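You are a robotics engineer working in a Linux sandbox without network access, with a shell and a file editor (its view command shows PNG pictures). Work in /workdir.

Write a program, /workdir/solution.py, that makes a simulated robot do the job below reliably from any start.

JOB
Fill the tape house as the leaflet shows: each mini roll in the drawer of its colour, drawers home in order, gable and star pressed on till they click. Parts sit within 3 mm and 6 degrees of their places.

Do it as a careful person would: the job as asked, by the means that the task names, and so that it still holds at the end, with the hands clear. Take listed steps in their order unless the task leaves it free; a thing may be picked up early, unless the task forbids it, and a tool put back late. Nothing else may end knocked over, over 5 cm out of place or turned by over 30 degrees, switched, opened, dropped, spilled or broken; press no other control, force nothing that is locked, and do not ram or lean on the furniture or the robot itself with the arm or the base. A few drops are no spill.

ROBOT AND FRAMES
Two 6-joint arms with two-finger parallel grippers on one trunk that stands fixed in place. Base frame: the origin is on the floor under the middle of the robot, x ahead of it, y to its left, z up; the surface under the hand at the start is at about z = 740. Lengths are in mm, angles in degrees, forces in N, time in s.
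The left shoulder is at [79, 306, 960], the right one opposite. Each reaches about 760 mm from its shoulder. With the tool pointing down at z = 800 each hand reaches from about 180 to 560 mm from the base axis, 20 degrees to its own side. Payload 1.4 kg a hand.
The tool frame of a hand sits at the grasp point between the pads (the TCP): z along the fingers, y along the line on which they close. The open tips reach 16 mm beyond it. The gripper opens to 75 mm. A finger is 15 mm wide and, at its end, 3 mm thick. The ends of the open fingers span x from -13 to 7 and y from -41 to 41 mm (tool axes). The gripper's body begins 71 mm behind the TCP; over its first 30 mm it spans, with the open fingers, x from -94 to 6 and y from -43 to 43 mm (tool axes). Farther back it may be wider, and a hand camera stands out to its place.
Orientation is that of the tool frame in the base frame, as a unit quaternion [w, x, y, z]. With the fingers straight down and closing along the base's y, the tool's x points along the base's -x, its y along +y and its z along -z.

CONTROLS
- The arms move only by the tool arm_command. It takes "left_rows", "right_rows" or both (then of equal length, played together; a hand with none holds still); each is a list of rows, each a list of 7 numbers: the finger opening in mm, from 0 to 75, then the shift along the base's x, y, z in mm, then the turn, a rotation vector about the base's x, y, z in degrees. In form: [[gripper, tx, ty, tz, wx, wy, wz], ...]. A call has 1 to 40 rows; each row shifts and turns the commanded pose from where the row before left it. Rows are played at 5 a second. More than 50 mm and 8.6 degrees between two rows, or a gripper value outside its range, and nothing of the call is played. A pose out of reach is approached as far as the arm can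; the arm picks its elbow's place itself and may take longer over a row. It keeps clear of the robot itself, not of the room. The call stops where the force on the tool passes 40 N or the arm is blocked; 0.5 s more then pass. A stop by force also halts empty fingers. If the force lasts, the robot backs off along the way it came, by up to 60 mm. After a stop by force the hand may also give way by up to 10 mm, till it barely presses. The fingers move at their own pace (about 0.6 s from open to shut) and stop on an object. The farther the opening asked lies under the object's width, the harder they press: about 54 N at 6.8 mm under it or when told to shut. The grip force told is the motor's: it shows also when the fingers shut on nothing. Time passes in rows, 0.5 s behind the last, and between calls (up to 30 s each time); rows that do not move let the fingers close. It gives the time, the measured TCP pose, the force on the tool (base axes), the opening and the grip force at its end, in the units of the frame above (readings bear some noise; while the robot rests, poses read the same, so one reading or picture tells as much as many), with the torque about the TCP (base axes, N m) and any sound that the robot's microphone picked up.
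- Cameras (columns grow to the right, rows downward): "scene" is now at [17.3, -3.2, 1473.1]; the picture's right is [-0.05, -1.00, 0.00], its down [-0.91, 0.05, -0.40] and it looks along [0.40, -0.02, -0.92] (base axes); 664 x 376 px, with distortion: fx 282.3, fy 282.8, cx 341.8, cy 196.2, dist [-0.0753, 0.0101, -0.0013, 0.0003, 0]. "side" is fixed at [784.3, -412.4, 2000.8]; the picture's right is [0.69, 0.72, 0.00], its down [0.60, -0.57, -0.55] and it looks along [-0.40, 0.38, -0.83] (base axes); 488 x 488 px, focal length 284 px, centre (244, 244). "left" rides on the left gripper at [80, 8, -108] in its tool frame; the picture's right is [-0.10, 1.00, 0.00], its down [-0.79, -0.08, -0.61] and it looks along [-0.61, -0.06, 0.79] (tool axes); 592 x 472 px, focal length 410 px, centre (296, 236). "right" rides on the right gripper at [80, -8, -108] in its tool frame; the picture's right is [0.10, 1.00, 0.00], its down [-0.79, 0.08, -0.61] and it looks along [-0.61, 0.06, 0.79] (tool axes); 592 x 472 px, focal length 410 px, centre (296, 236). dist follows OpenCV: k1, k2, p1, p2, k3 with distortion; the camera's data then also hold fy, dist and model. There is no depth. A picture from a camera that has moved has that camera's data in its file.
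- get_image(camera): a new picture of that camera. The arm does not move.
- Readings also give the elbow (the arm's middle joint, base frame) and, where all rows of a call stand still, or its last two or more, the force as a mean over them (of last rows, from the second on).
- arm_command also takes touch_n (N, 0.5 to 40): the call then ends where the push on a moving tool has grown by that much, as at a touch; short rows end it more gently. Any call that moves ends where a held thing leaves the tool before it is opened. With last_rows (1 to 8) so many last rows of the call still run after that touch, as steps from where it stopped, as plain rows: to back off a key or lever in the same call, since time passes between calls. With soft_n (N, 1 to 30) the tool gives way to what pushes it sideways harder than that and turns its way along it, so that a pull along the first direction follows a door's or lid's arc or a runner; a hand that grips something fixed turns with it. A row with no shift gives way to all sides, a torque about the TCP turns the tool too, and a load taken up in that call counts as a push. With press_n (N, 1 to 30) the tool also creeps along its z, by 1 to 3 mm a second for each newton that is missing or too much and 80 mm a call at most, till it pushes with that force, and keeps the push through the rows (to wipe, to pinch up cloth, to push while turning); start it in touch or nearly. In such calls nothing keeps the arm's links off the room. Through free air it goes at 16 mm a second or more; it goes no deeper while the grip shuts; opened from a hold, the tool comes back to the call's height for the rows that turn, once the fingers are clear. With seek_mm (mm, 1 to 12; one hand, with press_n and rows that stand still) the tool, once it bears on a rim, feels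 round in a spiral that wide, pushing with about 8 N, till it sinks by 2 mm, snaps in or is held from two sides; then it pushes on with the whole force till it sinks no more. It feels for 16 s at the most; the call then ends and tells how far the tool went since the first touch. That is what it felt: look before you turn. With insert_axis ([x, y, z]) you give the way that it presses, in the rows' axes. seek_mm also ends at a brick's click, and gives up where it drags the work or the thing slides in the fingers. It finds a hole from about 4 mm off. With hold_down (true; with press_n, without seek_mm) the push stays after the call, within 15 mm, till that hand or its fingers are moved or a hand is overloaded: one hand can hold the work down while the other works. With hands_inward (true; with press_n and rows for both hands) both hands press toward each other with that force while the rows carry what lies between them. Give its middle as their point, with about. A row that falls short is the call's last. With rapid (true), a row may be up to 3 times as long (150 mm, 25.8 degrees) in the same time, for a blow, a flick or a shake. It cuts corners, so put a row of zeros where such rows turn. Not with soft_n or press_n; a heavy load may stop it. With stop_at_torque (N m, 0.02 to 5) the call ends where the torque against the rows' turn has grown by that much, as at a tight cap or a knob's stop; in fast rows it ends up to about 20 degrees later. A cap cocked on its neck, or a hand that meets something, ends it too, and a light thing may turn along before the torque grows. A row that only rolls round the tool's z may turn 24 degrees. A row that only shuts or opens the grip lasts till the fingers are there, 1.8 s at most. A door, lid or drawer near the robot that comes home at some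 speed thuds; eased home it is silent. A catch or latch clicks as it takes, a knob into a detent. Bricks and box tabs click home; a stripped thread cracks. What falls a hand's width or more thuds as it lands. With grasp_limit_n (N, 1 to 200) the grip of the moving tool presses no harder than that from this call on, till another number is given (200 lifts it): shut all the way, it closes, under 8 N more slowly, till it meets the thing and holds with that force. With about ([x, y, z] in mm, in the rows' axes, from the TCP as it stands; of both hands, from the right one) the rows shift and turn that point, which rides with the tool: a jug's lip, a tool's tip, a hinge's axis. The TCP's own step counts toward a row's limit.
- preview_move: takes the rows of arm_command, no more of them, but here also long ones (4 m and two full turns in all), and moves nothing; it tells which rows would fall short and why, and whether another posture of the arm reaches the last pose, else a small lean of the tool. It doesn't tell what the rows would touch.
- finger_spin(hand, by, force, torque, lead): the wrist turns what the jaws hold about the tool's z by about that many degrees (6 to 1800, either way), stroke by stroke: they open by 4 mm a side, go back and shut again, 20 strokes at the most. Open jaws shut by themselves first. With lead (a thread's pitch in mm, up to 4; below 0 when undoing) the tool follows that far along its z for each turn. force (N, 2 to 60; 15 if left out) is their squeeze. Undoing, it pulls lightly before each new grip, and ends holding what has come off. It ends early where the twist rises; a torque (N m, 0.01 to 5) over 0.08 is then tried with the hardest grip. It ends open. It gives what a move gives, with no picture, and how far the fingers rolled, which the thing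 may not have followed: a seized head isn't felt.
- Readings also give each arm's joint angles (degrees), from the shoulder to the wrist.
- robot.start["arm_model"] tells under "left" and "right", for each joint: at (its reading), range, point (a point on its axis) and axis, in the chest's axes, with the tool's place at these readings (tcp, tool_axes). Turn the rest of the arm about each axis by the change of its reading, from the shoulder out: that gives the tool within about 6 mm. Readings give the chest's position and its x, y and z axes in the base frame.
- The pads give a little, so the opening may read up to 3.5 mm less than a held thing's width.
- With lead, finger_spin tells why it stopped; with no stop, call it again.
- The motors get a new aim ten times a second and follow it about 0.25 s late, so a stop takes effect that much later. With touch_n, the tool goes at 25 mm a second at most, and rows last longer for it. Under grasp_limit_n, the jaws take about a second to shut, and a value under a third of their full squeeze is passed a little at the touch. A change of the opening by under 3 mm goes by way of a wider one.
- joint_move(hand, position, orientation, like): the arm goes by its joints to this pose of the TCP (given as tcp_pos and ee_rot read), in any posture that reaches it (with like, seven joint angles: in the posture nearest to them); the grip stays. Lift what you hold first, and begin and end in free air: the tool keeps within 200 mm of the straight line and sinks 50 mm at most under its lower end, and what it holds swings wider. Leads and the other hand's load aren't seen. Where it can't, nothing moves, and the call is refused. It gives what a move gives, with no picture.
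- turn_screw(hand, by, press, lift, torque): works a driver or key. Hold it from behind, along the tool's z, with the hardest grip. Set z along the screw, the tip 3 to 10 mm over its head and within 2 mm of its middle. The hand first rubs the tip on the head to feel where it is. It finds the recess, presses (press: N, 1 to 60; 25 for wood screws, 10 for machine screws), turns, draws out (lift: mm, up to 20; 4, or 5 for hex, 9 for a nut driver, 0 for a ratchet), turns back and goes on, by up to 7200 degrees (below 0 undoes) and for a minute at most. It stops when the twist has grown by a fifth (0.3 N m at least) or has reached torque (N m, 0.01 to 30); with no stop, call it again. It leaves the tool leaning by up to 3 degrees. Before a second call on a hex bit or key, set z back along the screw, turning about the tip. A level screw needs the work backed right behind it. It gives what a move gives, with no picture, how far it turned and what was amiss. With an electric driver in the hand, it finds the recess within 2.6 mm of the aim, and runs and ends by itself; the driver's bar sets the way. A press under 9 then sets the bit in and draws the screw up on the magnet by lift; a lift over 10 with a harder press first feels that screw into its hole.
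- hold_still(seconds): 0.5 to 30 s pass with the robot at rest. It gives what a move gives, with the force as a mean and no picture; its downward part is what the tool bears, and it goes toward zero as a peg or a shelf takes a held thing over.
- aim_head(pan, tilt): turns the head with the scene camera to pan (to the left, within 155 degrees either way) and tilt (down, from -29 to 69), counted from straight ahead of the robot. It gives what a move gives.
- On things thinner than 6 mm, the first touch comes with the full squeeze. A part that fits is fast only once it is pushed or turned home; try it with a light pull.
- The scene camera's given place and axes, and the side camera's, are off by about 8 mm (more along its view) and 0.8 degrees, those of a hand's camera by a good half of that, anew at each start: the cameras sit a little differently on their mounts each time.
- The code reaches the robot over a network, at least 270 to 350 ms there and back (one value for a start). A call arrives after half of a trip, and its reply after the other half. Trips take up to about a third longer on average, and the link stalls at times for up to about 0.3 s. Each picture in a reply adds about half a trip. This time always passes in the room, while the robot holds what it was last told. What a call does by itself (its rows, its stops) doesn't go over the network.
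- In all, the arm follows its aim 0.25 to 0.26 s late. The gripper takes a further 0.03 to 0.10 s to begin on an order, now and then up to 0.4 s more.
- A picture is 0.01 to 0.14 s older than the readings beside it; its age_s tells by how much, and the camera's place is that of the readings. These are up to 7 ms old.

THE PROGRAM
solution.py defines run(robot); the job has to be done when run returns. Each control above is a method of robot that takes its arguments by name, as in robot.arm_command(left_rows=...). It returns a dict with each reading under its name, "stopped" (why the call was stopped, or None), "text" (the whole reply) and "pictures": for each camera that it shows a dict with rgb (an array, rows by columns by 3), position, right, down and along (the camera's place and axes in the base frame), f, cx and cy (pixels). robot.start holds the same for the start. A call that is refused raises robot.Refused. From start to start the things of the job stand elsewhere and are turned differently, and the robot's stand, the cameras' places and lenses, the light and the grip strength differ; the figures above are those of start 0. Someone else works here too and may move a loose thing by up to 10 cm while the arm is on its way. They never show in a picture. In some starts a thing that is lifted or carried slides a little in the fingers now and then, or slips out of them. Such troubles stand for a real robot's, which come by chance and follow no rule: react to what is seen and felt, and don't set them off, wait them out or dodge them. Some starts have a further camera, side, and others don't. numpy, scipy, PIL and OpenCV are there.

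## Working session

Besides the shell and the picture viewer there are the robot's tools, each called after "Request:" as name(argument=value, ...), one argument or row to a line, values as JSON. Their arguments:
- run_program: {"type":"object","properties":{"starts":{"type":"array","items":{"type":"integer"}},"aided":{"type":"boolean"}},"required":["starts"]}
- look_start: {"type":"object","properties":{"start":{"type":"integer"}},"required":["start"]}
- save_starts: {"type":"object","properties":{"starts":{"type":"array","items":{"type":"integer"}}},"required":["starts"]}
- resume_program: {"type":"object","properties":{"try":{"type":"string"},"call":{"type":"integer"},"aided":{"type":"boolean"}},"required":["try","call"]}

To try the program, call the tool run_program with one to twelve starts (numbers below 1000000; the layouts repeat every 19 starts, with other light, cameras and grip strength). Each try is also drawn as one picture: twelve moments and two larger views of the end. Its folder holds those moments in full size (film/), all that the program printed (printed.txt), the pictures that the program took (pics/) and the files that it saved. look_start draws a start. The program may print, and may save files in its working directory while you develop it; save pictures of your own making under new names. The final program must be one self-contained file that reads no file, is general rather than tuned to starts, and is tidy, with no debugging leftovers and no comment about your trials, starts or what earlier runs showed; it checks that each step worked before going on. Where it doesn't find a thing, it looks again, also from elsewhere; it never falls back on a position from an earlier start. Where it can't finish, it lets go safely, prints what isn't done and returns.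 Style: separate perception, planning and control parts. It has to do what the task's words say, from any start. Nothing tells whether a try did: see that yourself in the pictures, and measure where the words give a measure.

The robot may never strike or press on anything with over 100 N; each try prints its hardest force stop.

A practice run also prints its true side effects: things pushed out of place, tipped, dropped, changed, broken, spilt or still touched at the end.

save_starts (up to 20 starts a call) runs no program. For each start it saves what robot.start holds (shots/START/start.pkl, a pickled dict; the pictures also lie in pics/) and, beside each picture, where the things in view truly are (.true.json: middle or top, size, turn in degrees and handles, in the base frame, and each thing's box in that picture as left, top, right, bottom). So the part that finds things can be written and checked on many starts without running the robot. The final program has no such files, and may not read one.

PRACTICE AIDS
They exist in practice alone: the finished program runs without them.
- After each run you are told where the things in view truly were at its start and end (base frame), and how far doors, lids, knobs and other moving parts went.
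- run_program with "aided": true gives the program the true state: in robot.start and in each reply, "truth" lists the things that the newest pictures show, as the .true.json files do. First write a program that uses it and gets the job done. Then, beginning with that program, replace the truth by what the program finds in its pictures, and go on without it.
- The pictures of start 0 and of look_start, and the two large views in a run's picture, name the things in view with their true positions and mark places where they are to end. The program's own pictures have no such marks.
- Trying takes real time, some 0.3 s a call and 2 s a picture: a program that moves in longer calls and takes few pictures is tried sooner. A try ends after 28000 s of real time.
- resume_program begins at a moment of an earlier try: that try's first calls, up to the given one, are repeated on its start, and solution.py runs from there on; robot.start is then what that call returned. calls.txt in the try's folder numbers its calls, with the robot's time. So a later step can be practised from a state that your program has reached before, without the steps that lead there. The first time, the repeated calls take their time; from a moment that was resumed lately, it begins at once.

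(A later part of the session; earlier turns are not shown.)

```bash
cd /workdir/dev; cat > src/60_routes.py <<'E'
# =============================================================================
# Planning: room around the arm, and routes through it
# =============================================================================

def balls(points, radius):
    return np.c_[points, np.full(len(points), radius)]


def hand_balls(opening):
    """Balls (centre and radius) that fill the gripper and its camera, in the tool's frame."""
    fingers = [balls(FINGERS[side].skin + (0, side * opening / 2, 0), 0.0) for side in FINGERS]
    return np.vstack([*fingers, balls(box(np.linspace(-82, -6, 5), np.linspace(-44, 44, 6), (-78, -92)), 13.0),
                      balls(box([-44], [0], (-115, -140, -165)), 42.0),
                      balls(box((0, 25, 50), [0], [-122]), 15.0), balls(box((76, 86), (-8, 8), (-106, -118)), 14.0)])


class Space:
    """The room that an arm, and what it holds, has among the things."""

    FAR = 40.0

    def __init__(self, world, arm, opening=None, ignore=(), load=None):
        self.arm = arm
        self.hand = hand_balls(arm.opening if opening is None else opening)
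        if load is None:
            load = [(thing.shape, inverse(arm.pose) @ thing.pose) for thing in world.things if thing.root is arm]
        self.load = np.vstack([np.zeros((0, 4)), *(balls(carry(seat, shape.skin), 0.0) for shape, seat in load)])
        self.obstacles = [(thing.shape.bulk, thing.pose) for thing in world.things
                          if thing.root is not arm and thing not in ignore]
        self.obstacles += [(shape.bulk, place) for other in world.arms if other is not arm
                           for shape, place in hand_parts(other.pose, other.opening)]

    def among_things(self, points, radii):
        """For each row of points, the least distance of their balls from any thing."""
        room = np.full(len(points), self.FAR)
        low, high = points.min(axis=1) - radii.max(), points.max(axis=1) + radii.max()
        for solids, place in self.obstacles:
            corners = carry(place, box(*solids.bounds.T))
            bottom, top = corners.min(axis=0) - self.FAR / 2, corners.max(axis=0) + self.FAR / 2
            rows = np.flatnonzero(((low < top) & (high > bottom)).all(axis=1))
            near = points[rows]
            row, column = np.nonzero(((near + radii[:, None] > bottom) & (near - radii[:, None] < top)).all(axis=2))
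            if len(row):
                gaps = solids.distance(carry(inverse(place), near[row, column])) - radii[column]
                np.minimum.at(room, rows[row], gaps)
        return room

    def room(self, tools, with_table=True):
        """The room at each tool pose: below zero in a collision or out of reach."""
        joints = self.arm.solve(tools)
        room = np.full(len(tools), -50.0)
        able = slack(joints) > 1.5
        if able.any():
            frames = self.arm.frames(joints[able])
            links = [carry(frames[2], box([FOREARM[0]], [0], (60, 130, 200))), carry(frames[3], [(0, 0, 0), (0, 0, 50)])]
            carried = np.vstack([self.hand, self.load])
            points = np.concatenate([carry(tools[able], carried[:, :3]), *links], axis=1)
            radii = np.r_[carried[:, 3], np.full(5, 42.0)]
            room[able] = self.among_things(points, radii)
            if with_table:
                room[able] = np.minimum(room[able], (points[..., 2] - radii).min(axis=1) - TABLE)
        return room


def to_polar(arm, tool):
    """A tool pose as bearing, radius and height from the shoulder's axis, twist, and two angles of swing."""
    x, y, _ = tool[:3, 3] - arm.chain.shoulder
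    bearing = math.degrees(math.atan2(y, x))
    hand = turn("z", -bearing) @ tool @ FINGERS_DOWN
    twist = yaw_of(hand)
    return np.r_[bearing, math.hypot(x, y), tool[2, 3], twist, turn_vector((turn("z", -twist) @ hand)[:3, :3])[:2]]


def from_polar(arm, polar):
    bearing, radius, height, twist = polar.T[:4]
    swing = identities([len(polar)])
    swing[:, :3, :3] = Rotation.from_rotvec(np.c_[polar[:, 4:], np.zeros(len(polar))], degrees=True).as_matrix()
    return upright(*arm.chain.shoulder[:2], height, bearing) @ upright(radius, 0, 0, twist) @ swing @ FINGERS_DOWN


POLAR_SCALE = np.array([7.5, 1.0, 1.0, 3.0, 4.0, 4.0])


def route(space, start, goal, wanted_room=14.0):
    """Tool poses that lead from start to goal clear of all things, low where possible; None if there is no way."""
    arm = space.arm
    ends = np.array([to_polar(arm, start), to_polar(arm, goal)])
    lifts, pulls = grid((0, 35, 80, 140, 210), (0, 70, 160))
    detours = np.c_[np.zeros(len(lifts)), -pulls, lifts, np.zeros((len(lifts), 3))][1:]
    nodes = np.vstack([ends, *(end + detours for end in ends)])
    nodes = np.vstack([nodes, *(np.c_[nodes[2:, :3], np.tile(end[3:], (len(nodes) - 2, 1))] for end in ends)])
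    nodes = nodes[np.sort(np.unique(np.c_[nodes, np.arange(len(nodes)) == 1].round(), axis=0, return_index=True)[1])]
    rooms = space.room(from_polar(arm, nodes))
    if rooms[1] <= -50:
        return None
    ends_room = rooms[:2].clip(None, wanted_room)
    nodes = nodes[(rooms > wanted_room) | (np.arange(len(nodes)) < 2)]
    lengths = np.linalg.norm((nodes[:, None] - nodes) * POLAR_SCALE, axis=2)
    costs, legs = lengths + 30.0, {}
    while True:
        way = shortest_way(costs)
        if way is None:
            return None
        for a, b in zip(way, way[1:]):
            if (a, b) not in legs:
                leg = np.linspace(nodes[a], nodes[b], int(lengths[a, b] / 14) + 2)
                from_ends = np.linalg.norm((leg[:, None] - ends) * POLAR_SCALE, axis=2)
                needed = (ends_room - 1.0 + 0.15 * from_ends).min(axis=1).clip(None, wanted_room)
                legs[a, b] = from_polar(arm, leg)
                if (space.room(legs[a, b]) < needed)[1:].any():
                    costs[a, b] = np.inf
                    break
        else:
            return np.concatenate([legs[a, b] for a, b in zip(way, way[1:])])


def shortest_way(costs):
    """The cheapest chain of nodes from node 0 to node 1."""
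    total, before = np.full(len(costs), np.inf), np.zeros(len(costs), int)
    total[0] = 0.0
    for _ in range(4):
        through = total[:, None] + costs
        better = through.min(axis=0) < total
        total[better], before[better] = through.min(axis=0)[better], through.argmin(axis=0)[better]
    way = [1]
    while np.isfinite(total[1]) and way[0] != 0:
        way.insert(0, before[way[0]])
    return way if way[0] == 0 else None


def best_view(world, arms, weights, highest_only=False):
    """The arm and tool pose from which the most of the weighted table spots show, with that amount."""
    options = []
    spots, weights = TABLE_SPOTS[weights > 0.02], weights[weights > 0.02]
    for arm in arms:
        stations = ((280, 1000), (430, 960)) if highest_only else ((280, 1000), (430, 960), (380, 900), (520, 940))
        tools = np.concatenate([
            upright(*arm.chain.shoulder[:2], height, bearing) @ shift(radius) @ pointing(yaw, tilt)
            for radius, height in stations
            for bearing, yaw, tilt in [grid(np.arange(-42, 43, 14), (-60, -30, 0, 30, 60), (0, 15))]])
        tools = tools[Space(world, arm).room(tools) > 25]
        points = carry(inverse(tools @ arm.mount), spots)
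        across, down = (points[..., k] / points[..., 2].clip(1) for k in (0, 1))
        shown = (np.abs(across) < 0.62) & (down > -0.48) & (down < np.where(np.abs(across) > 0.3, 0.4, -0.05))
        shown &= points[..., 2] < 0.85 * SIGHT
        for k in np.argsort(-(shown @ weights))[:25]:
            eye = (tools[k] @ arm.mount)[:3, 3]
            for thing in world.things:
                if thing.shape not in TINTS and shown[k].any():
                    back = inverse(thing.pose)
                    shown[k, shown[k]] = ~thing.shape.bulk.hides(carry(back, spots[shown[k]]), carry(back, eye))
            way = np.abs(arm.solve(tools[k]) - arm.joints).max()
            options.append((shown[k] @ weights / (1 + way / 200), arm, tools[k]))
    return max(options, key=lambda option: option[0], default=(0.0, None, None))
E
cat > src/70_control.py <<'E'
# =============================================================================
# Control: moving a soft arm with friction in its joints
# =============================================================================

class Trouble(Exception):
    """A step did not go as planned."""


class Arm(ArmModel):
    """Moves one arm. Each joint is aimed ahead of its path by what its friction holds it back."""

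    DRAG = np.array([0.23, 0.23, 0.65, 0.48, 0.5, 0.45])
    DRAG_BY_LOAD = np.array([0.0, 0.07, 0.0, 0.0, 0.0, 0.0])

    def __init__(self, robot, name, world):
        super().__init__(name, np.round(robot.start["chest position"]), world.estimate)
        self.robot, self.world = robot, world
        self.take(robot.start)
        self.aim = self.joints
        self.grip = MAX_OPENING
        world.arms.append(self)

    def take(self, reply):
        joints = np.delete(reply[f"{self.name}_joint angles"], 2)
        self.read(self.chain.sharpen(joints, reply[f"{self.name}_tcp_pos"]), reply[f"{self.name}_gripper_width"])
        self.force = np.array(reply[f"{self.name}_ft_force"])

    def play(self, aims, grip=None, **options):
        """Plays joint aims, one to a row, and returns the reply."""
        self.grip = self.grip if grip is None else grip
        targets = self.chain.tool(np.vstack([self.aim, aims]))
        rows = []
        for before, after in zip(targets, targets[1:]):
            step = np.r_[after[:3, 3] - before[:3, 3], turn_vector(after[:3, :3] @ before[:3, :3].T)]
            parts = math.ceil(max(np.linalg.norm(step[:3]) / 49.5, np.linalg.norm(step[3:]) / 8.5, 1))
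            rows += [[float(self.grip), *(step / parts).tolist()]] * parts
        for first in range(0, len(rows), 40):
            reply = self.robot.arm_command(**{f"{self.name}_rows": rows[first:first + 40]}, **options)
            for arm in self.world.arms:
                arm.take(reply)
            if reply["stopped"] or "commanded pose is now" in reply["text"]:
                self.aim = self.joints
                return reply
        self.aim = aims[-1]
        return reply

    def drag(self, joints):
        return self.DRAG + self.DRAG_BY_LOAD * np.abs(self.chain.loads(joints))

    def paced(self, tools, speed):
        """The joint readings along a path of tool poses, one for each row, eased in and out."""
        joints = self.solve(tools)
        if np.isnan(joints).any():
            raise Trouble("a pose is out of reach")
        ways = np.linalg.norm(np.diff(tools[:, :3, 3], axis=0), axis=1)
        turns = np.linalg.norm(turn_vector(tools[1:, :3, :3] @ tools[:-1, :3, :3].swapaxes(1, 2)), axis=1)
        progress = np.r_[0.0, np.cumsum(np.maximum(ways, 5.5 * turns) + 1e-6)]
        rows = np.arange(math.ceil(5 * progress[-1] / speed) + 1)
        steps = np.minimum(np.minimum(rows + 1, len(rows) - rows), 2)
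        marks = np.cumsum(steps) / steps.sum() * progress[-1]
        return np.stack([np.interp(marks, progress, column) for column in joints.T], axis=1)

    def led(self, path):
        """The aims that draw the joints along a path of readings."""
        aims, last, lead = [], self.joints, self.aim - self.joints
        for joints, drag in zip(path, self.drag(path)):
            moving = np.abs(joints - last) > 0.03
            lead = np.where(moving, drag * np.sign(joints - last), lead)
            last = np.where(moving, joints, last)
            aims.append(last + lead + self.BACKLASH * np.sign(lead))
        return np.array(aims)

    def follow(self, tools, speed=200.0, grip=None, **options):
        reply = self.play(self.led(self.paced(tools, speed)), grip, **options)
        if reply["stopped"] and "touch_n" not in options:
            raise Trouble(f"the {self.name} arm stopped: {reply['stopped']}")
        return reply

    def straight(self, *goals, speed=80.0, **options):
        corners = [self.pose, *goals]
        return self.follow(np.concatenate([between(a, b, 6) for a, b in zip(corners, goals)]), speed, **options)

    def travel(self, goal, grip=None, speed=200.0):
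        opening = self.opening if grip is None else max(grip, self.opening)
        tools = route(Space(self.world, self, opening), self.pose, goal)
        if tools is None:
            raise Trouble(f"the {self.name} arm finds no clear way")
        return self.follow(tools, speed, grip)

    def set_grip(self, grip, **options):
        return self.play([self.aim], grip, **options)

    def picture(self):
        return Picture(self.robot.get_image(camera=self.name)["pictures"][self.name])

    def look(self, *wanted):
        return self.world.observe(self, self.picture(), wanted)

    def park(self):
        rest = upright(*self.chain.shoulder[:2], 1000.0, 40.0 * self.chain.side) @ shift(250.0) @ FINGERS_DOWN
        if np.abs(self.solve(rest) - self.joints).max() > 8:
            self.travel(rest)
E
cat > src/80_survey.py <<'E'
# =============================================================================
# The job: finding the kit
# =============================================================================

LARGE = ((HOUSE, HOUSE), (FULL_HOLDER, HOLDER), (FULL_BLOCK, BLOCK), (LEAFLET, LEAFLET))


def missing_shapes(world):
    """The shapes of which not all things have been found for certain."""
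    small = [shape for shape in TINTS if sum(thing.seen > 1 for thing in world.colour_matches(shape).values()) < 8]
    return small + [shape for shape, part in LARGE if not any(thing.seen > 1 for thing in world.of(part))]


def survey(world):
    """Looks over the table until the whole kit is known, and names its parts."""
    for arm in world.arms:
        world.calibrate(arm, arm.picture())
        arm.set_grip(0.0)
        world.calibrate(arm, arm.picture())
    for count in range(45):
        wanted = missing_shapes(world)
        if not wanted:
            break
        weights = world.unseen.copy()
        for thing in world.things:
            if thing.seen < 2:
                weights[np.linalg.norm(TABLE_SPOTS[:, :2] - thing.pose[:2, 3], axis=1) < 40] += 2.0
        amount, arm, tool = best_view(world, world.arms, weights, highest_only=not world.of(LEAFLET))
        if amount < 0.5:
            world.unseen[:] = 1.0
            continue
        other = world.arms[arm is world.arms[0]]
        if gap(other.pose, tool) < 330:
            other.park()
        arm.travel(tool)
        arm.look(*wanted)
E
cat > rec.py <<'E'


# ---- dev only: recorder ----
import pickle, time, traceback, zlib
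np.set_printoptions(precision=1, suppress=True, linewidth=200)
class Rec:
    def __init__(s, robot):
        s.robot = robot; s.start = robot.start; s.Refused = robot.Refused; s.n = 0; s.t = 0
        s.f = open('log.pkl', 'wb'); s.out = open('notes.txt', 'w'); s.put('start', {}, robot.start)
    def put(s, name, kw, r):
        d = {k: v for k, v in r.items() if k not in ('arm_model', 'pictures')}
        d['pictures'] = {c: {k: (zlib.crc32(np.ascontiguousarray(v).tobytes()) if k == 'rgb' else v) for k, v in p.items()} for c, p in r.get('pictures', {}).items()}
        s.last = r; s.t = r.get('t', s.t)
        pickle.dump((name, kw, d), s.f); s.f.flush()
    def note(s, *a):
        print('[%d %.0f]' % (s.n, s.t), *a, file=s.out, flush=True)
    def __getattr__(s, name):
        def call(**kw):
            r = getattr(s.robot, name)(**kw); s.n += 1; s.put(name, kw, r); return r
        return call
def true_pose(t):
    return upright(t['centre'][0], t['centre'][1], 740, t['yaw'] + 90.) @ shift({'little drawer': 6, 'plywood house': -40.3}.get(t['name'], 0))
def run(robot):
    global REC, note
    REC = robot if hasattr(type(robot), 'note') else Rec(robot); note = REC.note
    try: main(REC)
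    except Exception:
        note(traceback.format_exc()); print(traceback.format_exc()[-400:])
    print('calls', REC.n, 't', REC.t, 'cpu %.0f' % time.process_time())
E
cat > mk.sh <<'E'
cd /workdir; (for f in dev/src/*.py; do cat $f; echo; echo; done; for f in rec.py "$@"; do cat dev/$f; done) > solution.py; python3 -c "import solution" && rm -rf __pycache__
E
cat > e5.py <<'E'
def dump(world, name):
    nm={DRAWER:'drawer',ROLL:'roll',HOUSE:'house',GABLE:'gable',STAR:'star',HOLDER:'holder',BLOCK:'block',LEAFLET:'leaflet'}
    pickle.dump(([(nm[t.shape],t.pose,t.seen,t.tint,t.knob_votes) for t in world.things],[a.faults for a in world.arms]),open(name,'wb'))
def main(robot):
    W=World();L,R=[Arm(robot,h,W) for h in('left','right')]
    survey(W);note('survey',robot.n,len(missing_shapes(W)));dump(W,'world.pkl')
    H=[t for t in robot.start['truth'] if 'house' in t['name']]
    if not H: return
    P=true_pose(H[0])
    for t in W.of(HOUSE): W.remove(t)
    h=W.create(HOUSE);h.put(None,P,sliding(10,2));h.name='house';h.seen=5
    # close-ups of the house
    rng=np.random.default_rng(int(P[0,3]))
    for arm,other in((L,R),(R,L)):
        other.park();n=0
        for k in range(300):
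            tgt=carry(h.pose,(0,rng.uniform(-90,90),50));d=rng.uniform(150,260)
            T=pointing(yaw_of(P)+rng.uniform(-50,50),rng.uniform(10,42));C=T@arm.mount
            T=pose(tgt-carry(C,np.array([0,-.17,1])*d))@T
            if Space(W,arm).room(T[None])[0]>22:
                try: arm.travel(T)
                except Trouble as e: note(e);continue
                arm.look();n+=1;h.missed=0
                if n>=3: break
    # leaflet
    for lf in W.of(LEAFLET):
        T=pose([lf.pose[0,3]-230,lf.pose[1,3]-40,930])@pointing(10,45)
        try: R.travel(T);R.look();note('leaflet')
        except Trouble as e: note(e)
E
sh mk.sh e5.py; cd ..; cat > dev/t1.py <<'E'
exec(open('/workdir/dev/lib.py').read())
class F:
    Refused=Exception
    def __init__(s): s.start=pickle.load(open('shots/0/start.pkl','rb'))
    def arm_command(s,**k): print({a:len(b) for a,b in k.items()});return s.start
W=World();r=F();L,R=[Arm(r,h,W) for h in('left','right')]
t=time.time();a,arm,T=best_view(W,W.arms,W.unseen,True);print(a,arm.name,to_polar(arm,T),time.time()-t)
t=time.time();arm.travel(T);print(time.time()-t);R.park()
print(from_polar(arm,to_polar(arm,T)[None])[0]-T,len(hand_balls(0)))
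E
python3 dev/t1.py
```

```text
186.05085874850116 left [  14.  280. 1000.  -30.    0.   -0.] 0.12966418266296387
{'left_rows': 4}
0.00847935676574707
{'right_rows': 7}
[[ 0.  0.  0.  0.]
 [ 0.  0. -0.  0.]
 [-0.  0.  0.  0.]
 [ 0.  0.  0.  0.]] 572
```

Request:
run_program(
  starts=[1,6],
  aided=true,
)

```text
start 1: the program ran to its end; ended at 172 s after 112 calls; force stops 0; side effects: none; picture: runs/007_start1/film.png
truly, at the start (base frame, mm): plywood house middle [538.0, -48.0, 787.0], turned -90.0 degrees; little drawer middle [443.0, -83.0, 753.0], turned -95.0 degrees; mini roll middle [496.0, 242.0, 747.0], turned 84.0 degrees; little drawer middle [450.0, 379.0, 753.0], turned 141.0 degrees; mini roll middle [409.0, -529.0, 747.0], turned 137.0 degrees; little drawer middle [753.0, -482.0, 753.0], turned -178.0 degrees; mini roll middle [351.0, -79.0, 747.0], turned 45.0 degrees; little drawer middle [533.0, 118.0, 753.0], turned -108.0 degrees; mini roll middle [578.0, 465.0, 747.0], turned -171.0 degrees; little drawer middle [291.0, -187.0, 753.0], turned 123.0 degrees; mini roll middle [586.0, -430.0, 747.0], turned 91.0 degrees; little drawer middle [668.0, -29.0, 753.0], turned -31.0 degrees; mini roll middle [368.0, 240.0, 747.0], turned -116.0 degrees; little drawer middle [376.0, 99.0, 753.0], turned 76.0 degrees; mini roll middle [667.0, -180.0, 747.0], turned 63.0 degrees; little drawer middle [376.0, -290.0, 753.0], turned -30.0 degrees
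truly, at the end (base frame, mm): plywood house middle [538.0, -48.0, 787.0], turned -90.0 degrees; little drawer middle [443.0, -83.0, 753.0], turned -95.0 degrees; mini roll middle [496.0, 242.0, 747.0], turned 84.0 degrees; little drawer middle [450.0, 379.0, 753.0], turned 141.0 degrees; little drawer middle [753.0, -482.0, 753.0], turned -178.0 degrees; mini roll middle [351.0, -79.0, 747.0], turned 45.0 degrees; little drawer middle [533.0, 118.0, 753.0], turned -108.0 degrees; mini roll middle [578.0, 465.0, 747.0], turned -171.0 degrees; little drawer middle [291.0, -187.0, 753.0], turned 123.0 degrees; mini roll middle [586.0, -430.0, 747.0], turned 91.0 degrees; little drawer middle [668.0, -29.0, 753.0], turned -31.0 degrees; mini roll middle [368.0, 240.0, 747.0], turned -116.0 degrees; little drawer middle [376.0, 99.0, 753.0], turned 76.0 degrees; mini roll middle [667.0, -180.0, 747.0], turned 63.0 degrees; little drawer middle [376.0, -290.0, 753.0], turned -30.0 degrees; mini roll middle [429.0, 15.0, 747.0], turned 43.0 degrees
calls 112 t 171.2 cpu 35

start 6: the program ran to its end; ended at 53 s after 29 calls; force stops 1, the hardest at 42 N; side effects: none; picture: runs/007_start6/film.png
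truly, at the start (base frame, mm): plywood house middle [456.0, 120.0, 787.0], turned 27.0 degrees; little drawer middle [591.0, -156.0, 753.0], turned -101.0 degrees; mini roll middle [459.0, 560.0, 747.0], turned 23.0 degrees; little drawer middle [703.0, 85.0, 753.0], turned -7.0 degrees; mini roll middle [409.0, -38.0, 747.0], turned 99.0 degrees; little drawer middle [507.0, -57.0, 753.0], turned -106.0 degrees; mini roll middle [582.0, 613.0, 747.0], turned -87.0 degrees; little drawer middle [434.0, 425.0, 753.0], turned -102.0 degrees; mini roll middle [624.0, 112.0, 747.0], turned 6.0 degrees; little drawer middle [691.0, -267.0, 753.0], turned 142.0 degrees; mini roll middle [345.0, -107.0, 747.0], turned -68.0 degrees; little drawer middle [593.0, 281.0, 753.0], turned 89.0 degrees; mini roll middle [466.0, 349.0, 747.0], turned 36.0 degrees; little drawer middle [323.0, 270.0, 753.0], turned -165.0 degrees; mini roll middle [402.0, -231.0, 747.0], turned -27.0 degrees; little drawer middle [320.0, -274.0, 753.0], turned 34.0 degrees
truly, at the end (base frame, mm): plywood house middle [456.0, 120.0, 787.0], turned 27.0 degrees; little drawer middle [591.0, -156.0, 753.0], turned -101.0 degrees; mini roll middle [459.0, 560.0, 747.0], turned 23.0 degrees; little drawer middle [703.0, 85.0, 753.0], turned -7.0 degrees; little drawer middle [507.0, -57.0, 753.0], turned -106.0 degrees; mini roll middle [582.0, 613.0, 747.0], turned -87.0 degrees; little drawer middle [434.0, 425.0, 753.0], turned -102.0 degrees; mini roll middle [624.0, 112.0, 747.0], turned 6.0 degrees; little drawer middle [691.0, -267.0, 753.0], turned 142.0 degrees; little drawer middle [593.0, 281.0, 753.0], turned 89.0 degrees; mini roll middle [466.0, 349.0, 747.0], turned 36.0 degrees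; little drawer middle [323.0, 270.0, 753.0], turned -165.0 degrees; mini roll middle [402.0, -231.0, 747.0], turned -27.0 degrees; little drawer middle [320.0, -274.0, 753.0], turned 34.0 degrees; mini roll middle [432.0, -385.0, 747.0], turned 30.0 degrees; gable middle [738.0, 423.0, 786.0], turned -113.0 degrees
return self.follow(tools, speed, grip)
           ~~~~~~~~~~~^^^^^^^^^^^^^^^^^^^^
  File "solution.py", line 1398, in follow
    raise Trouble(f"the {self.name} arm stopped: {reply['stopped']}")
<run_path>.Trouble: the right arm stopped: stopped in row 10 (right hand): the force on the tool passed its limit at 42 N (the readings are from after the stop); the commanded pose is now the measured one

calls 29 t 52.3 cpu 13
```

```bash
cd /workdir; ls runs/007_start6 runs/007_start6/pics | head -20; du -sh runs/007*; cat runs/007_start1/notes.txt; cat > dev/replay.py <<'E'
# replay(run, hook): runs the run's own solution.py (or given source) against its log
import pickle,sys,time,glob,os,zlib
os.environ['OPENBLAS_NUM_THREADS']='1'
import numpy as np,cv2
class End(BaseException): pass
def entries(run):
    f=open(run+'/log.pkl','rb');E=[]
    while True:
        try: E.append(pickle.load(f))
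        except Exception: return E
def pic_files(run): return sorted(glob.glob(run+'/pics/*.png'))
class Replay:
    class Refused(Exception): pass
    def __init__(s,run,stop=None,quiet=False,strict=True):
        s.run=run;s.E=entries(run);s.start=s.E[0][2];s.n=0;s.t=0;s.stop=stop or len(s.E)-1;s.quiet=quiet;s.strict=strict;s.last=s.start
        s.files={};F=pic_files(run);k=len(F)-sum(len(e[2]['pictures']) for e in s.E[1:])
        for i,e in enumerate(s.E):
            for c in (e[2]['pictures'] if i else ()): s.files[i,c]=F[k];k+=1
    def note(s,*a):
        if not s.quiet: print('[%d %.0f]'%(s.n,s.t),*a)
    def reply(s,n):
        r=dict(s.E[n][2]);r['pictures']={c:dict(p,rgb=cv2.imread(s.files[n,c])[...,::-1]) for c,p in r['pictures'].items()};return r
    def __getattr__(s,name):
        if name.startswith('_'): raise AttributeError(name)
        def call(**kw):
            if s.n>=s.stop: raise End()
            s.n+=1
            if s.E[s.n][0]!=name: print('DIVERGED at',s.n,name,s.E[s.n][0]);raise End()
            r=s.reply(s.n);s.t=r.get('t',s.t);s.last=r;return r
        return call
def replay(run,stop=None,src=None,setup=None,quiet=False):
    G={'__name__':'sol'};src=src or run+'/solution.py';exec(compile(open(src).read(),src,'exec'),G)
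    init=G['World'].__init__
    def wi(self,*a,**k): init(self,*a,**k);G['W']=self
    G['World'].__init__=wi
    R=Replay(run,stop,quiet);G['R']=R
    if setup: setup(G)
    cwd=os.getcwd();os.makedirs('/tmp/rp',exist_ok=True);R.files={k:os.path.abspath(v) for k,v in R.files.items()};os.chdir('/tmp/rp')
    try: G['run'](R)
    except End: pass
    os.chdir(cwd);return G
E
python3 - <<'E'
exec(open('dev/replay.py').read())
R=Replay('runs/007_start6');r=R.reply(1);print(zlib.crc32(np.ascontiguousarray(r['pictures']['left']['rgb']).tobytes()),R.E[1][2]['pictures']['left']['rgb'])
print(R.E[-1][2]['text']);print(np.array(list(R.E[-1][1].values())[0]).round(0));print([e[2].get('right_tcp_pos') for e in R.E[-7:]])
print(pickle.load(open('runs/007_start6/world.pkl','rb')) if os.path.exists('runs/007_start6/world.pkl') else '')
E
```

```text
runs/007_start6:
calls.txt
film
film.png
log.pkl
notes.txt
pics
printed.txt
solution.py

runs/007_start6/pics:
000_left.json
000_left.png
000_right.json
000_right.png
000_scene.json
000_scene.png
000_side.json
000_side.png
001_left.json
26M	runs/007_start1
11M	runs/007_start6
[96 142] survey 96 1
[112 171] leaflet
3515473491 3515473491
t: 52.3
left_tcp_pos: [492.6, 193.3, 951.7]
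left_ee_rot: [0.113, 0.117, 0.986, -0.034]
left_ft_force: [1.3, -0.8, 1.3]
left_wrist_torque: [-0.02, -0.01, 0.02]
left_gripper_width: 0.0
left_grip_force: 25.9
left_joint angles: [13.0, 37.9, 0.0, 59.7, 69.1, 87.6, -0.3]
left_elbow: [236.7, 259.1, 1169.1]
right_tcp_pos: [396.5, -461.8, 928.1]
right_ee_rot: [0.032, -0.142, 0.989, -0.022]
right_ft_force: [-1.4, 3.2, -0.2]
right_wrist_torque: [0.04, -0.01, -0.05]
right_gripper_width: 0.0
right_grip_force: 0.0
right_joint angles: [-21.4, 26.5, 0.0, 83.2, 65.8, 90.3, -37.7]
right_elbow: [188.6, -352.7, 1195.8]
right joints allow a turn about the tool's z of: [160.0, -80.0]
the right forearm leant on something, up to 13 N
chest position: [-0.0, -0.0, 960.1]
chest axes: [[1.0, -0.0002, 0.0], [0.0002, 1.0, -0.0001], [0.0, 0.0001, 1.0]]
stops so far: 1, the hardest at 42 N
stopped in row 10 (right hand): the force on the tool passed its limit at 42 N (the readings are from after the stop); the commanded pose is now the measured one
[[  0.  10. -22. -12.  -1.   0.  -2.]
 [  0.  21. -35.  -7.  -0.  -1.  -3.]
 [  0.  11. -38. -12.  -0.   0.  -3.]
 [  0.   6. -39. -12.  -0.   0.  -3.]
 [  0.   2. -40. -11.  -0.   0.  -3.]
 [  0.  -3. -40. -11.  -0.   0.  -3.]
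 [  0.  -7. -39. -10.  -0.   0.  -3.]
 [  0. -11. -38. -10.  -0.   0.  -3.]
 [  0. -15. -37. -10.  -0.   0.  -3.]
 [  0.  -9. -18.  -5.  -0.   0.  -1.]]
[[326.6, -428.4, 998.8], None, [326.5, -428.3, 998.7], None, [344.5, -233.6, 995.5], None, [396.5, -461.8, 928.1]]
```

View /workdir/runs/007_start6/film.png

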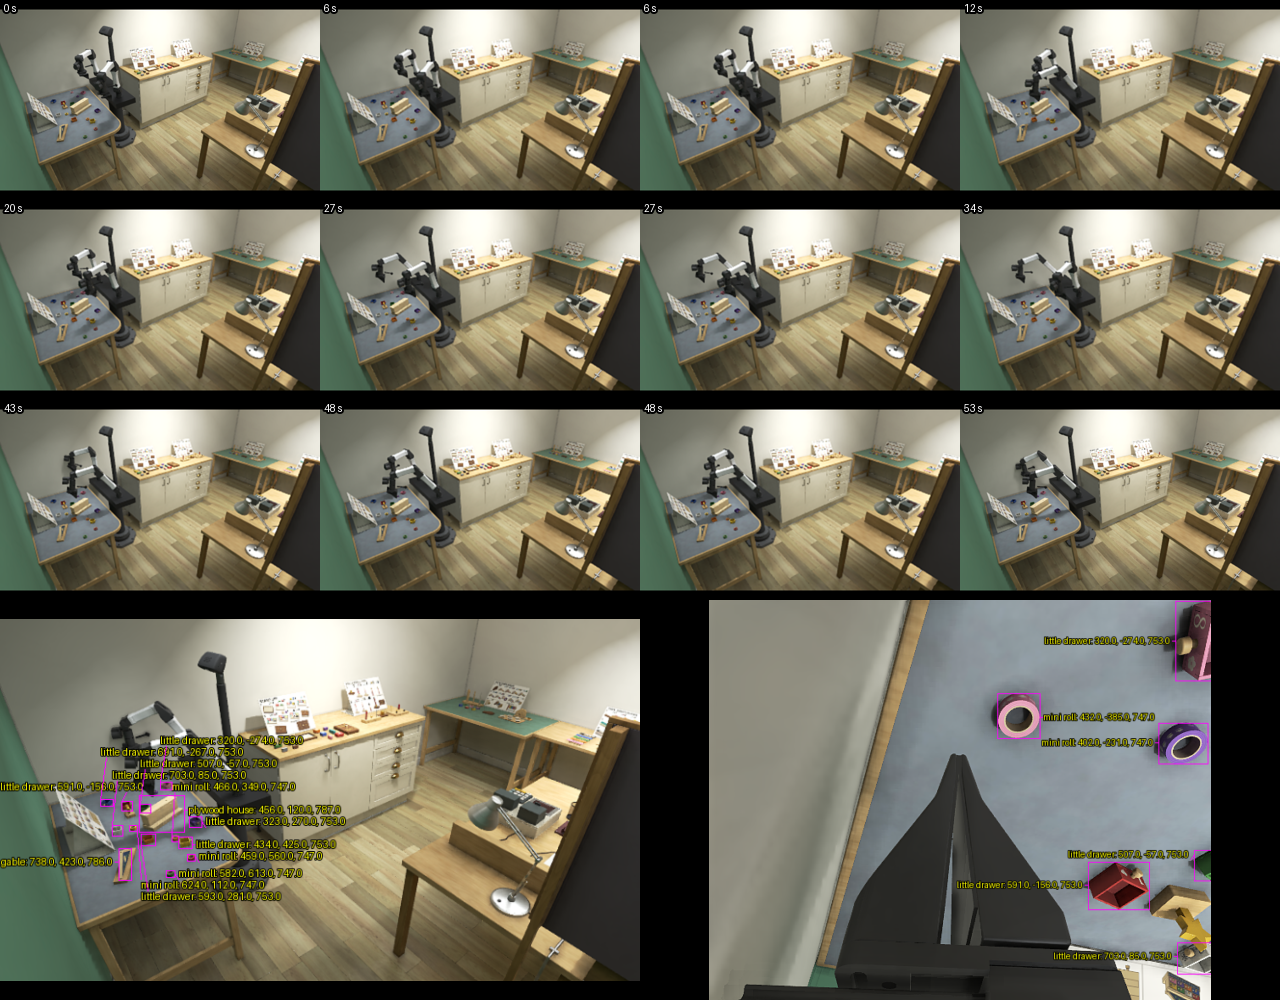

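```bash
cd /workdir
python3 - <<'E'
import pickle,numpy as np
np.set_printoptions(precision=2,suppress=True,linewidth=200)
T,F=pickle.load(open('runs/007_start1/world.pkl','rb'))
for n,P,s,t,k in T: print(n,P[:2,3].round(),s,t,k.round())
exec(open('dev/replay.py').read())
R=Replay('runs/007_start1');L=[n for n in range(97,113) if R.E[n][0]=='get_image']
ims=[list(R.reply(n)['pictures'].values())[0]['rgb'][::-1,::-1,::-1] for n in L]
cv2.imwrite('v/a.png',np.vstack([np.hstack(ims[:3]),np.hstack([ims[3],ims[4],ims[-1]])]))
E
```

```text
drawer [ 381. -289.] 6 [ 0.56 -0.13] [ 28.  -5.  -8. -17.]
drawer [451. -86.] 8 [0.99 0.11] [ 25. -12.   1. -15.]
drawer [541. 114.] 8 [0.26 1.12] [ 25.  -3.  -5. -13.]
roll [352. -82.] 4 [-0.34  0.5 ] [0. 0. 0. 0.]
roll [ 590. -434.] 30 [-0.29 -0.46] [0. 0. 0. 0.]
roll [430.  13.] 4 [ 0.14 -0.08] [0. 0. 0. 0.]
block [ 569. -327.] 32 [0. 0.] [0. 0. 0. 0.]
star [ 569. -328.] 30 [0. 0.] [0. 0. 0. 0.]
drawer [448. 374.] 7 [0.06 0.09] [ 16. -13. -15.  -5.]
roll [370. 239.] 5 [0.28 0.6 ] [0. 0. 0. 0.]
roll [497. 241.] 8 [0.81 0.11] [0. 0. 0. 0.]
drawer [372.  98.] 6 [ 0.37 -0.6 ] [ 20. -15. -11.  -9.]
holder [634. 249.] 11 [0. 0.] [0. 0. 0. 0.]
gable [634. 249.] 10 [0. 0.] [0. 0. 0. 0.]
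drawer [ 759. -492.] 28 [-0.4   0.62] [ 97. -93. -34.   0.]
drawer [674. -25.] 31 [0.63 0.76] [111. -40.  -6. -44.]
roll [ 671. -181.] 29 [ 0.36 -0.52] [0. 0. 0. 0.]
leaflet [736. -89.] 33 [0. 0.] [0. 0. 0. 0.]
drawer [ 287. -193.] 4 [-0.24 -0.48] [ 8. -8. -5. -6.]
roll [ 411. -534.] 4 [0.05 0.1 ] [0. 0. 0. 0.]
roll [579. 465.] 5 [0.18 0.88] [0. 0. 0. 0.]
```

View /workdir/v/a.png

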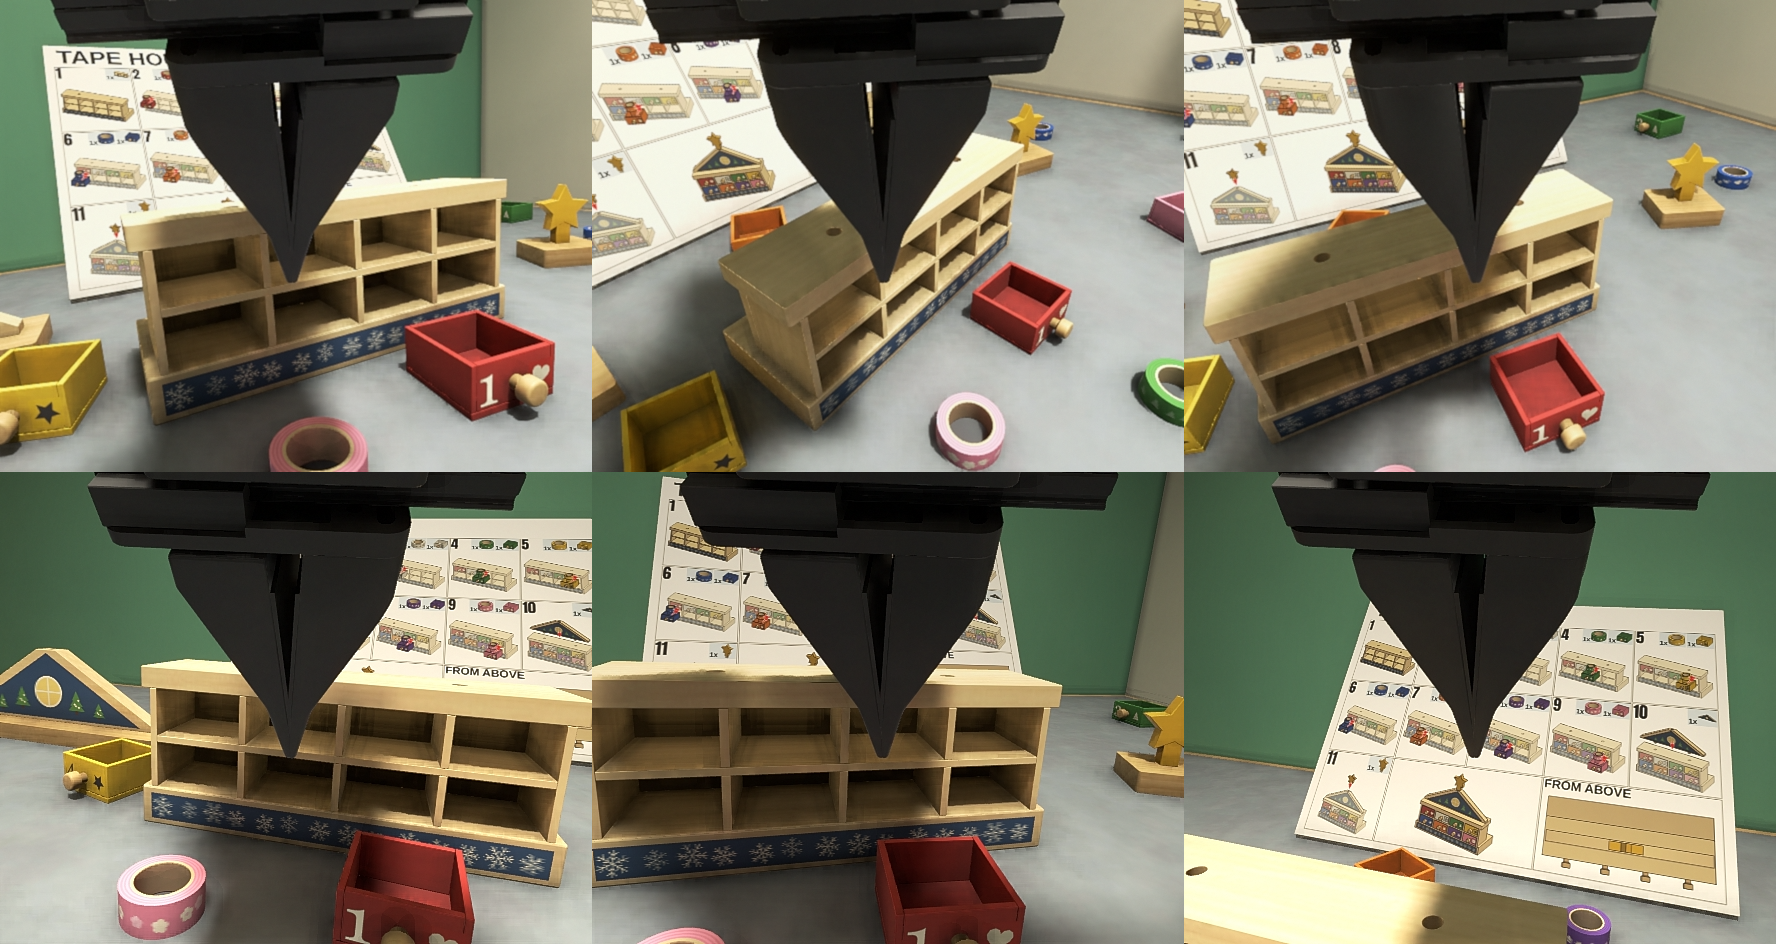

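```bash
cd /workdir; cat > dev/d2.py <<'E'
exec(open('dev/replay.py').read())
out=[]
def setup(G):
    ob=G['World'].observe
    def o(self,arm,pic,wanted=()):
        v=ob(self,arm,pic,wanted)
        if not wanted and self.of(G['HOUSE']): out.append((G['R'].n,arm.name,v.guess(self.of(G['HOUSE'])[0]),[(t.shape is G['DRAWER'],v.guess(t)) for t in self.things if t.shape in G['TINTS']],np.linalg.inv(arm.mount),dict(rgb=pic.rgb,f=pic.focal,cx=pic.centre[0]+.5,cy=pic.centre[1]+.5)))
        return v
    G['World'].observe=o
replay(sys.argv[1],setup=setup);pickle.dump(out,open('dev/d2.pkl','wb'))
E
python3 dev/d2.py runs/007_start1; cat > dev/d3.py <<'E'
exec(open('/workdir/dev/lib.py').read())
D=pickle.load(open('dev/d2.pkl','rb'))[:6];ims=[]
for n,h,g,small,tool,data in D:
    p=Picture(data);scr=hand_parts(tool,0)+[(DRAWER if d else ROLL,T) for d,T in small]
    s=max((Sighting(p,HOUSE,g@shift(dx,dy),np.diag([4,4,2,.5,.5,1])**2,scr) for dx in(-8,0,8) for dy in(-6,0,6)),key=lambda s:s.evidence)
    print(n,s.support,s.share,to_step(inverse(g)@s.pose));ims.append(draw(p,[(HOUSE,s.pose)],3,screens=scr)[400:1300])
tile([ims[0],ims[3]],1)
E
python3 dev/d3.py
```

```text
[96 142] survey 96 1
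[112 171] leaflet
calls 112 t 171.2 cpu 37
99 0.4958476648835988 0.48063380281690143 [ 0.2 -1.3  1.1  0.  -0.2  0.4]
101 0.39690759525957314 0.44278169014084506 [ 0.1 -0.3  2.8  0.7  0.2  0.7]
103 0.5268899522278138 0.42077464788732394 [ 1.  -0.5  1.9  0.   0.3  0.2]
106 0.5836390049420054 0.46566901408450706 [ 0.7 -0.6  1.   0.  -0.4  0.3]
108 0.5821546732782026 0.44454225352112675 [ 0.4 -1.   1.2  0.1 -0.2  0.3]
110 0.5793312150120863 0.3362676056338028 [-0.3 -0.9  1.5  0.1  0.3  0.6]
```

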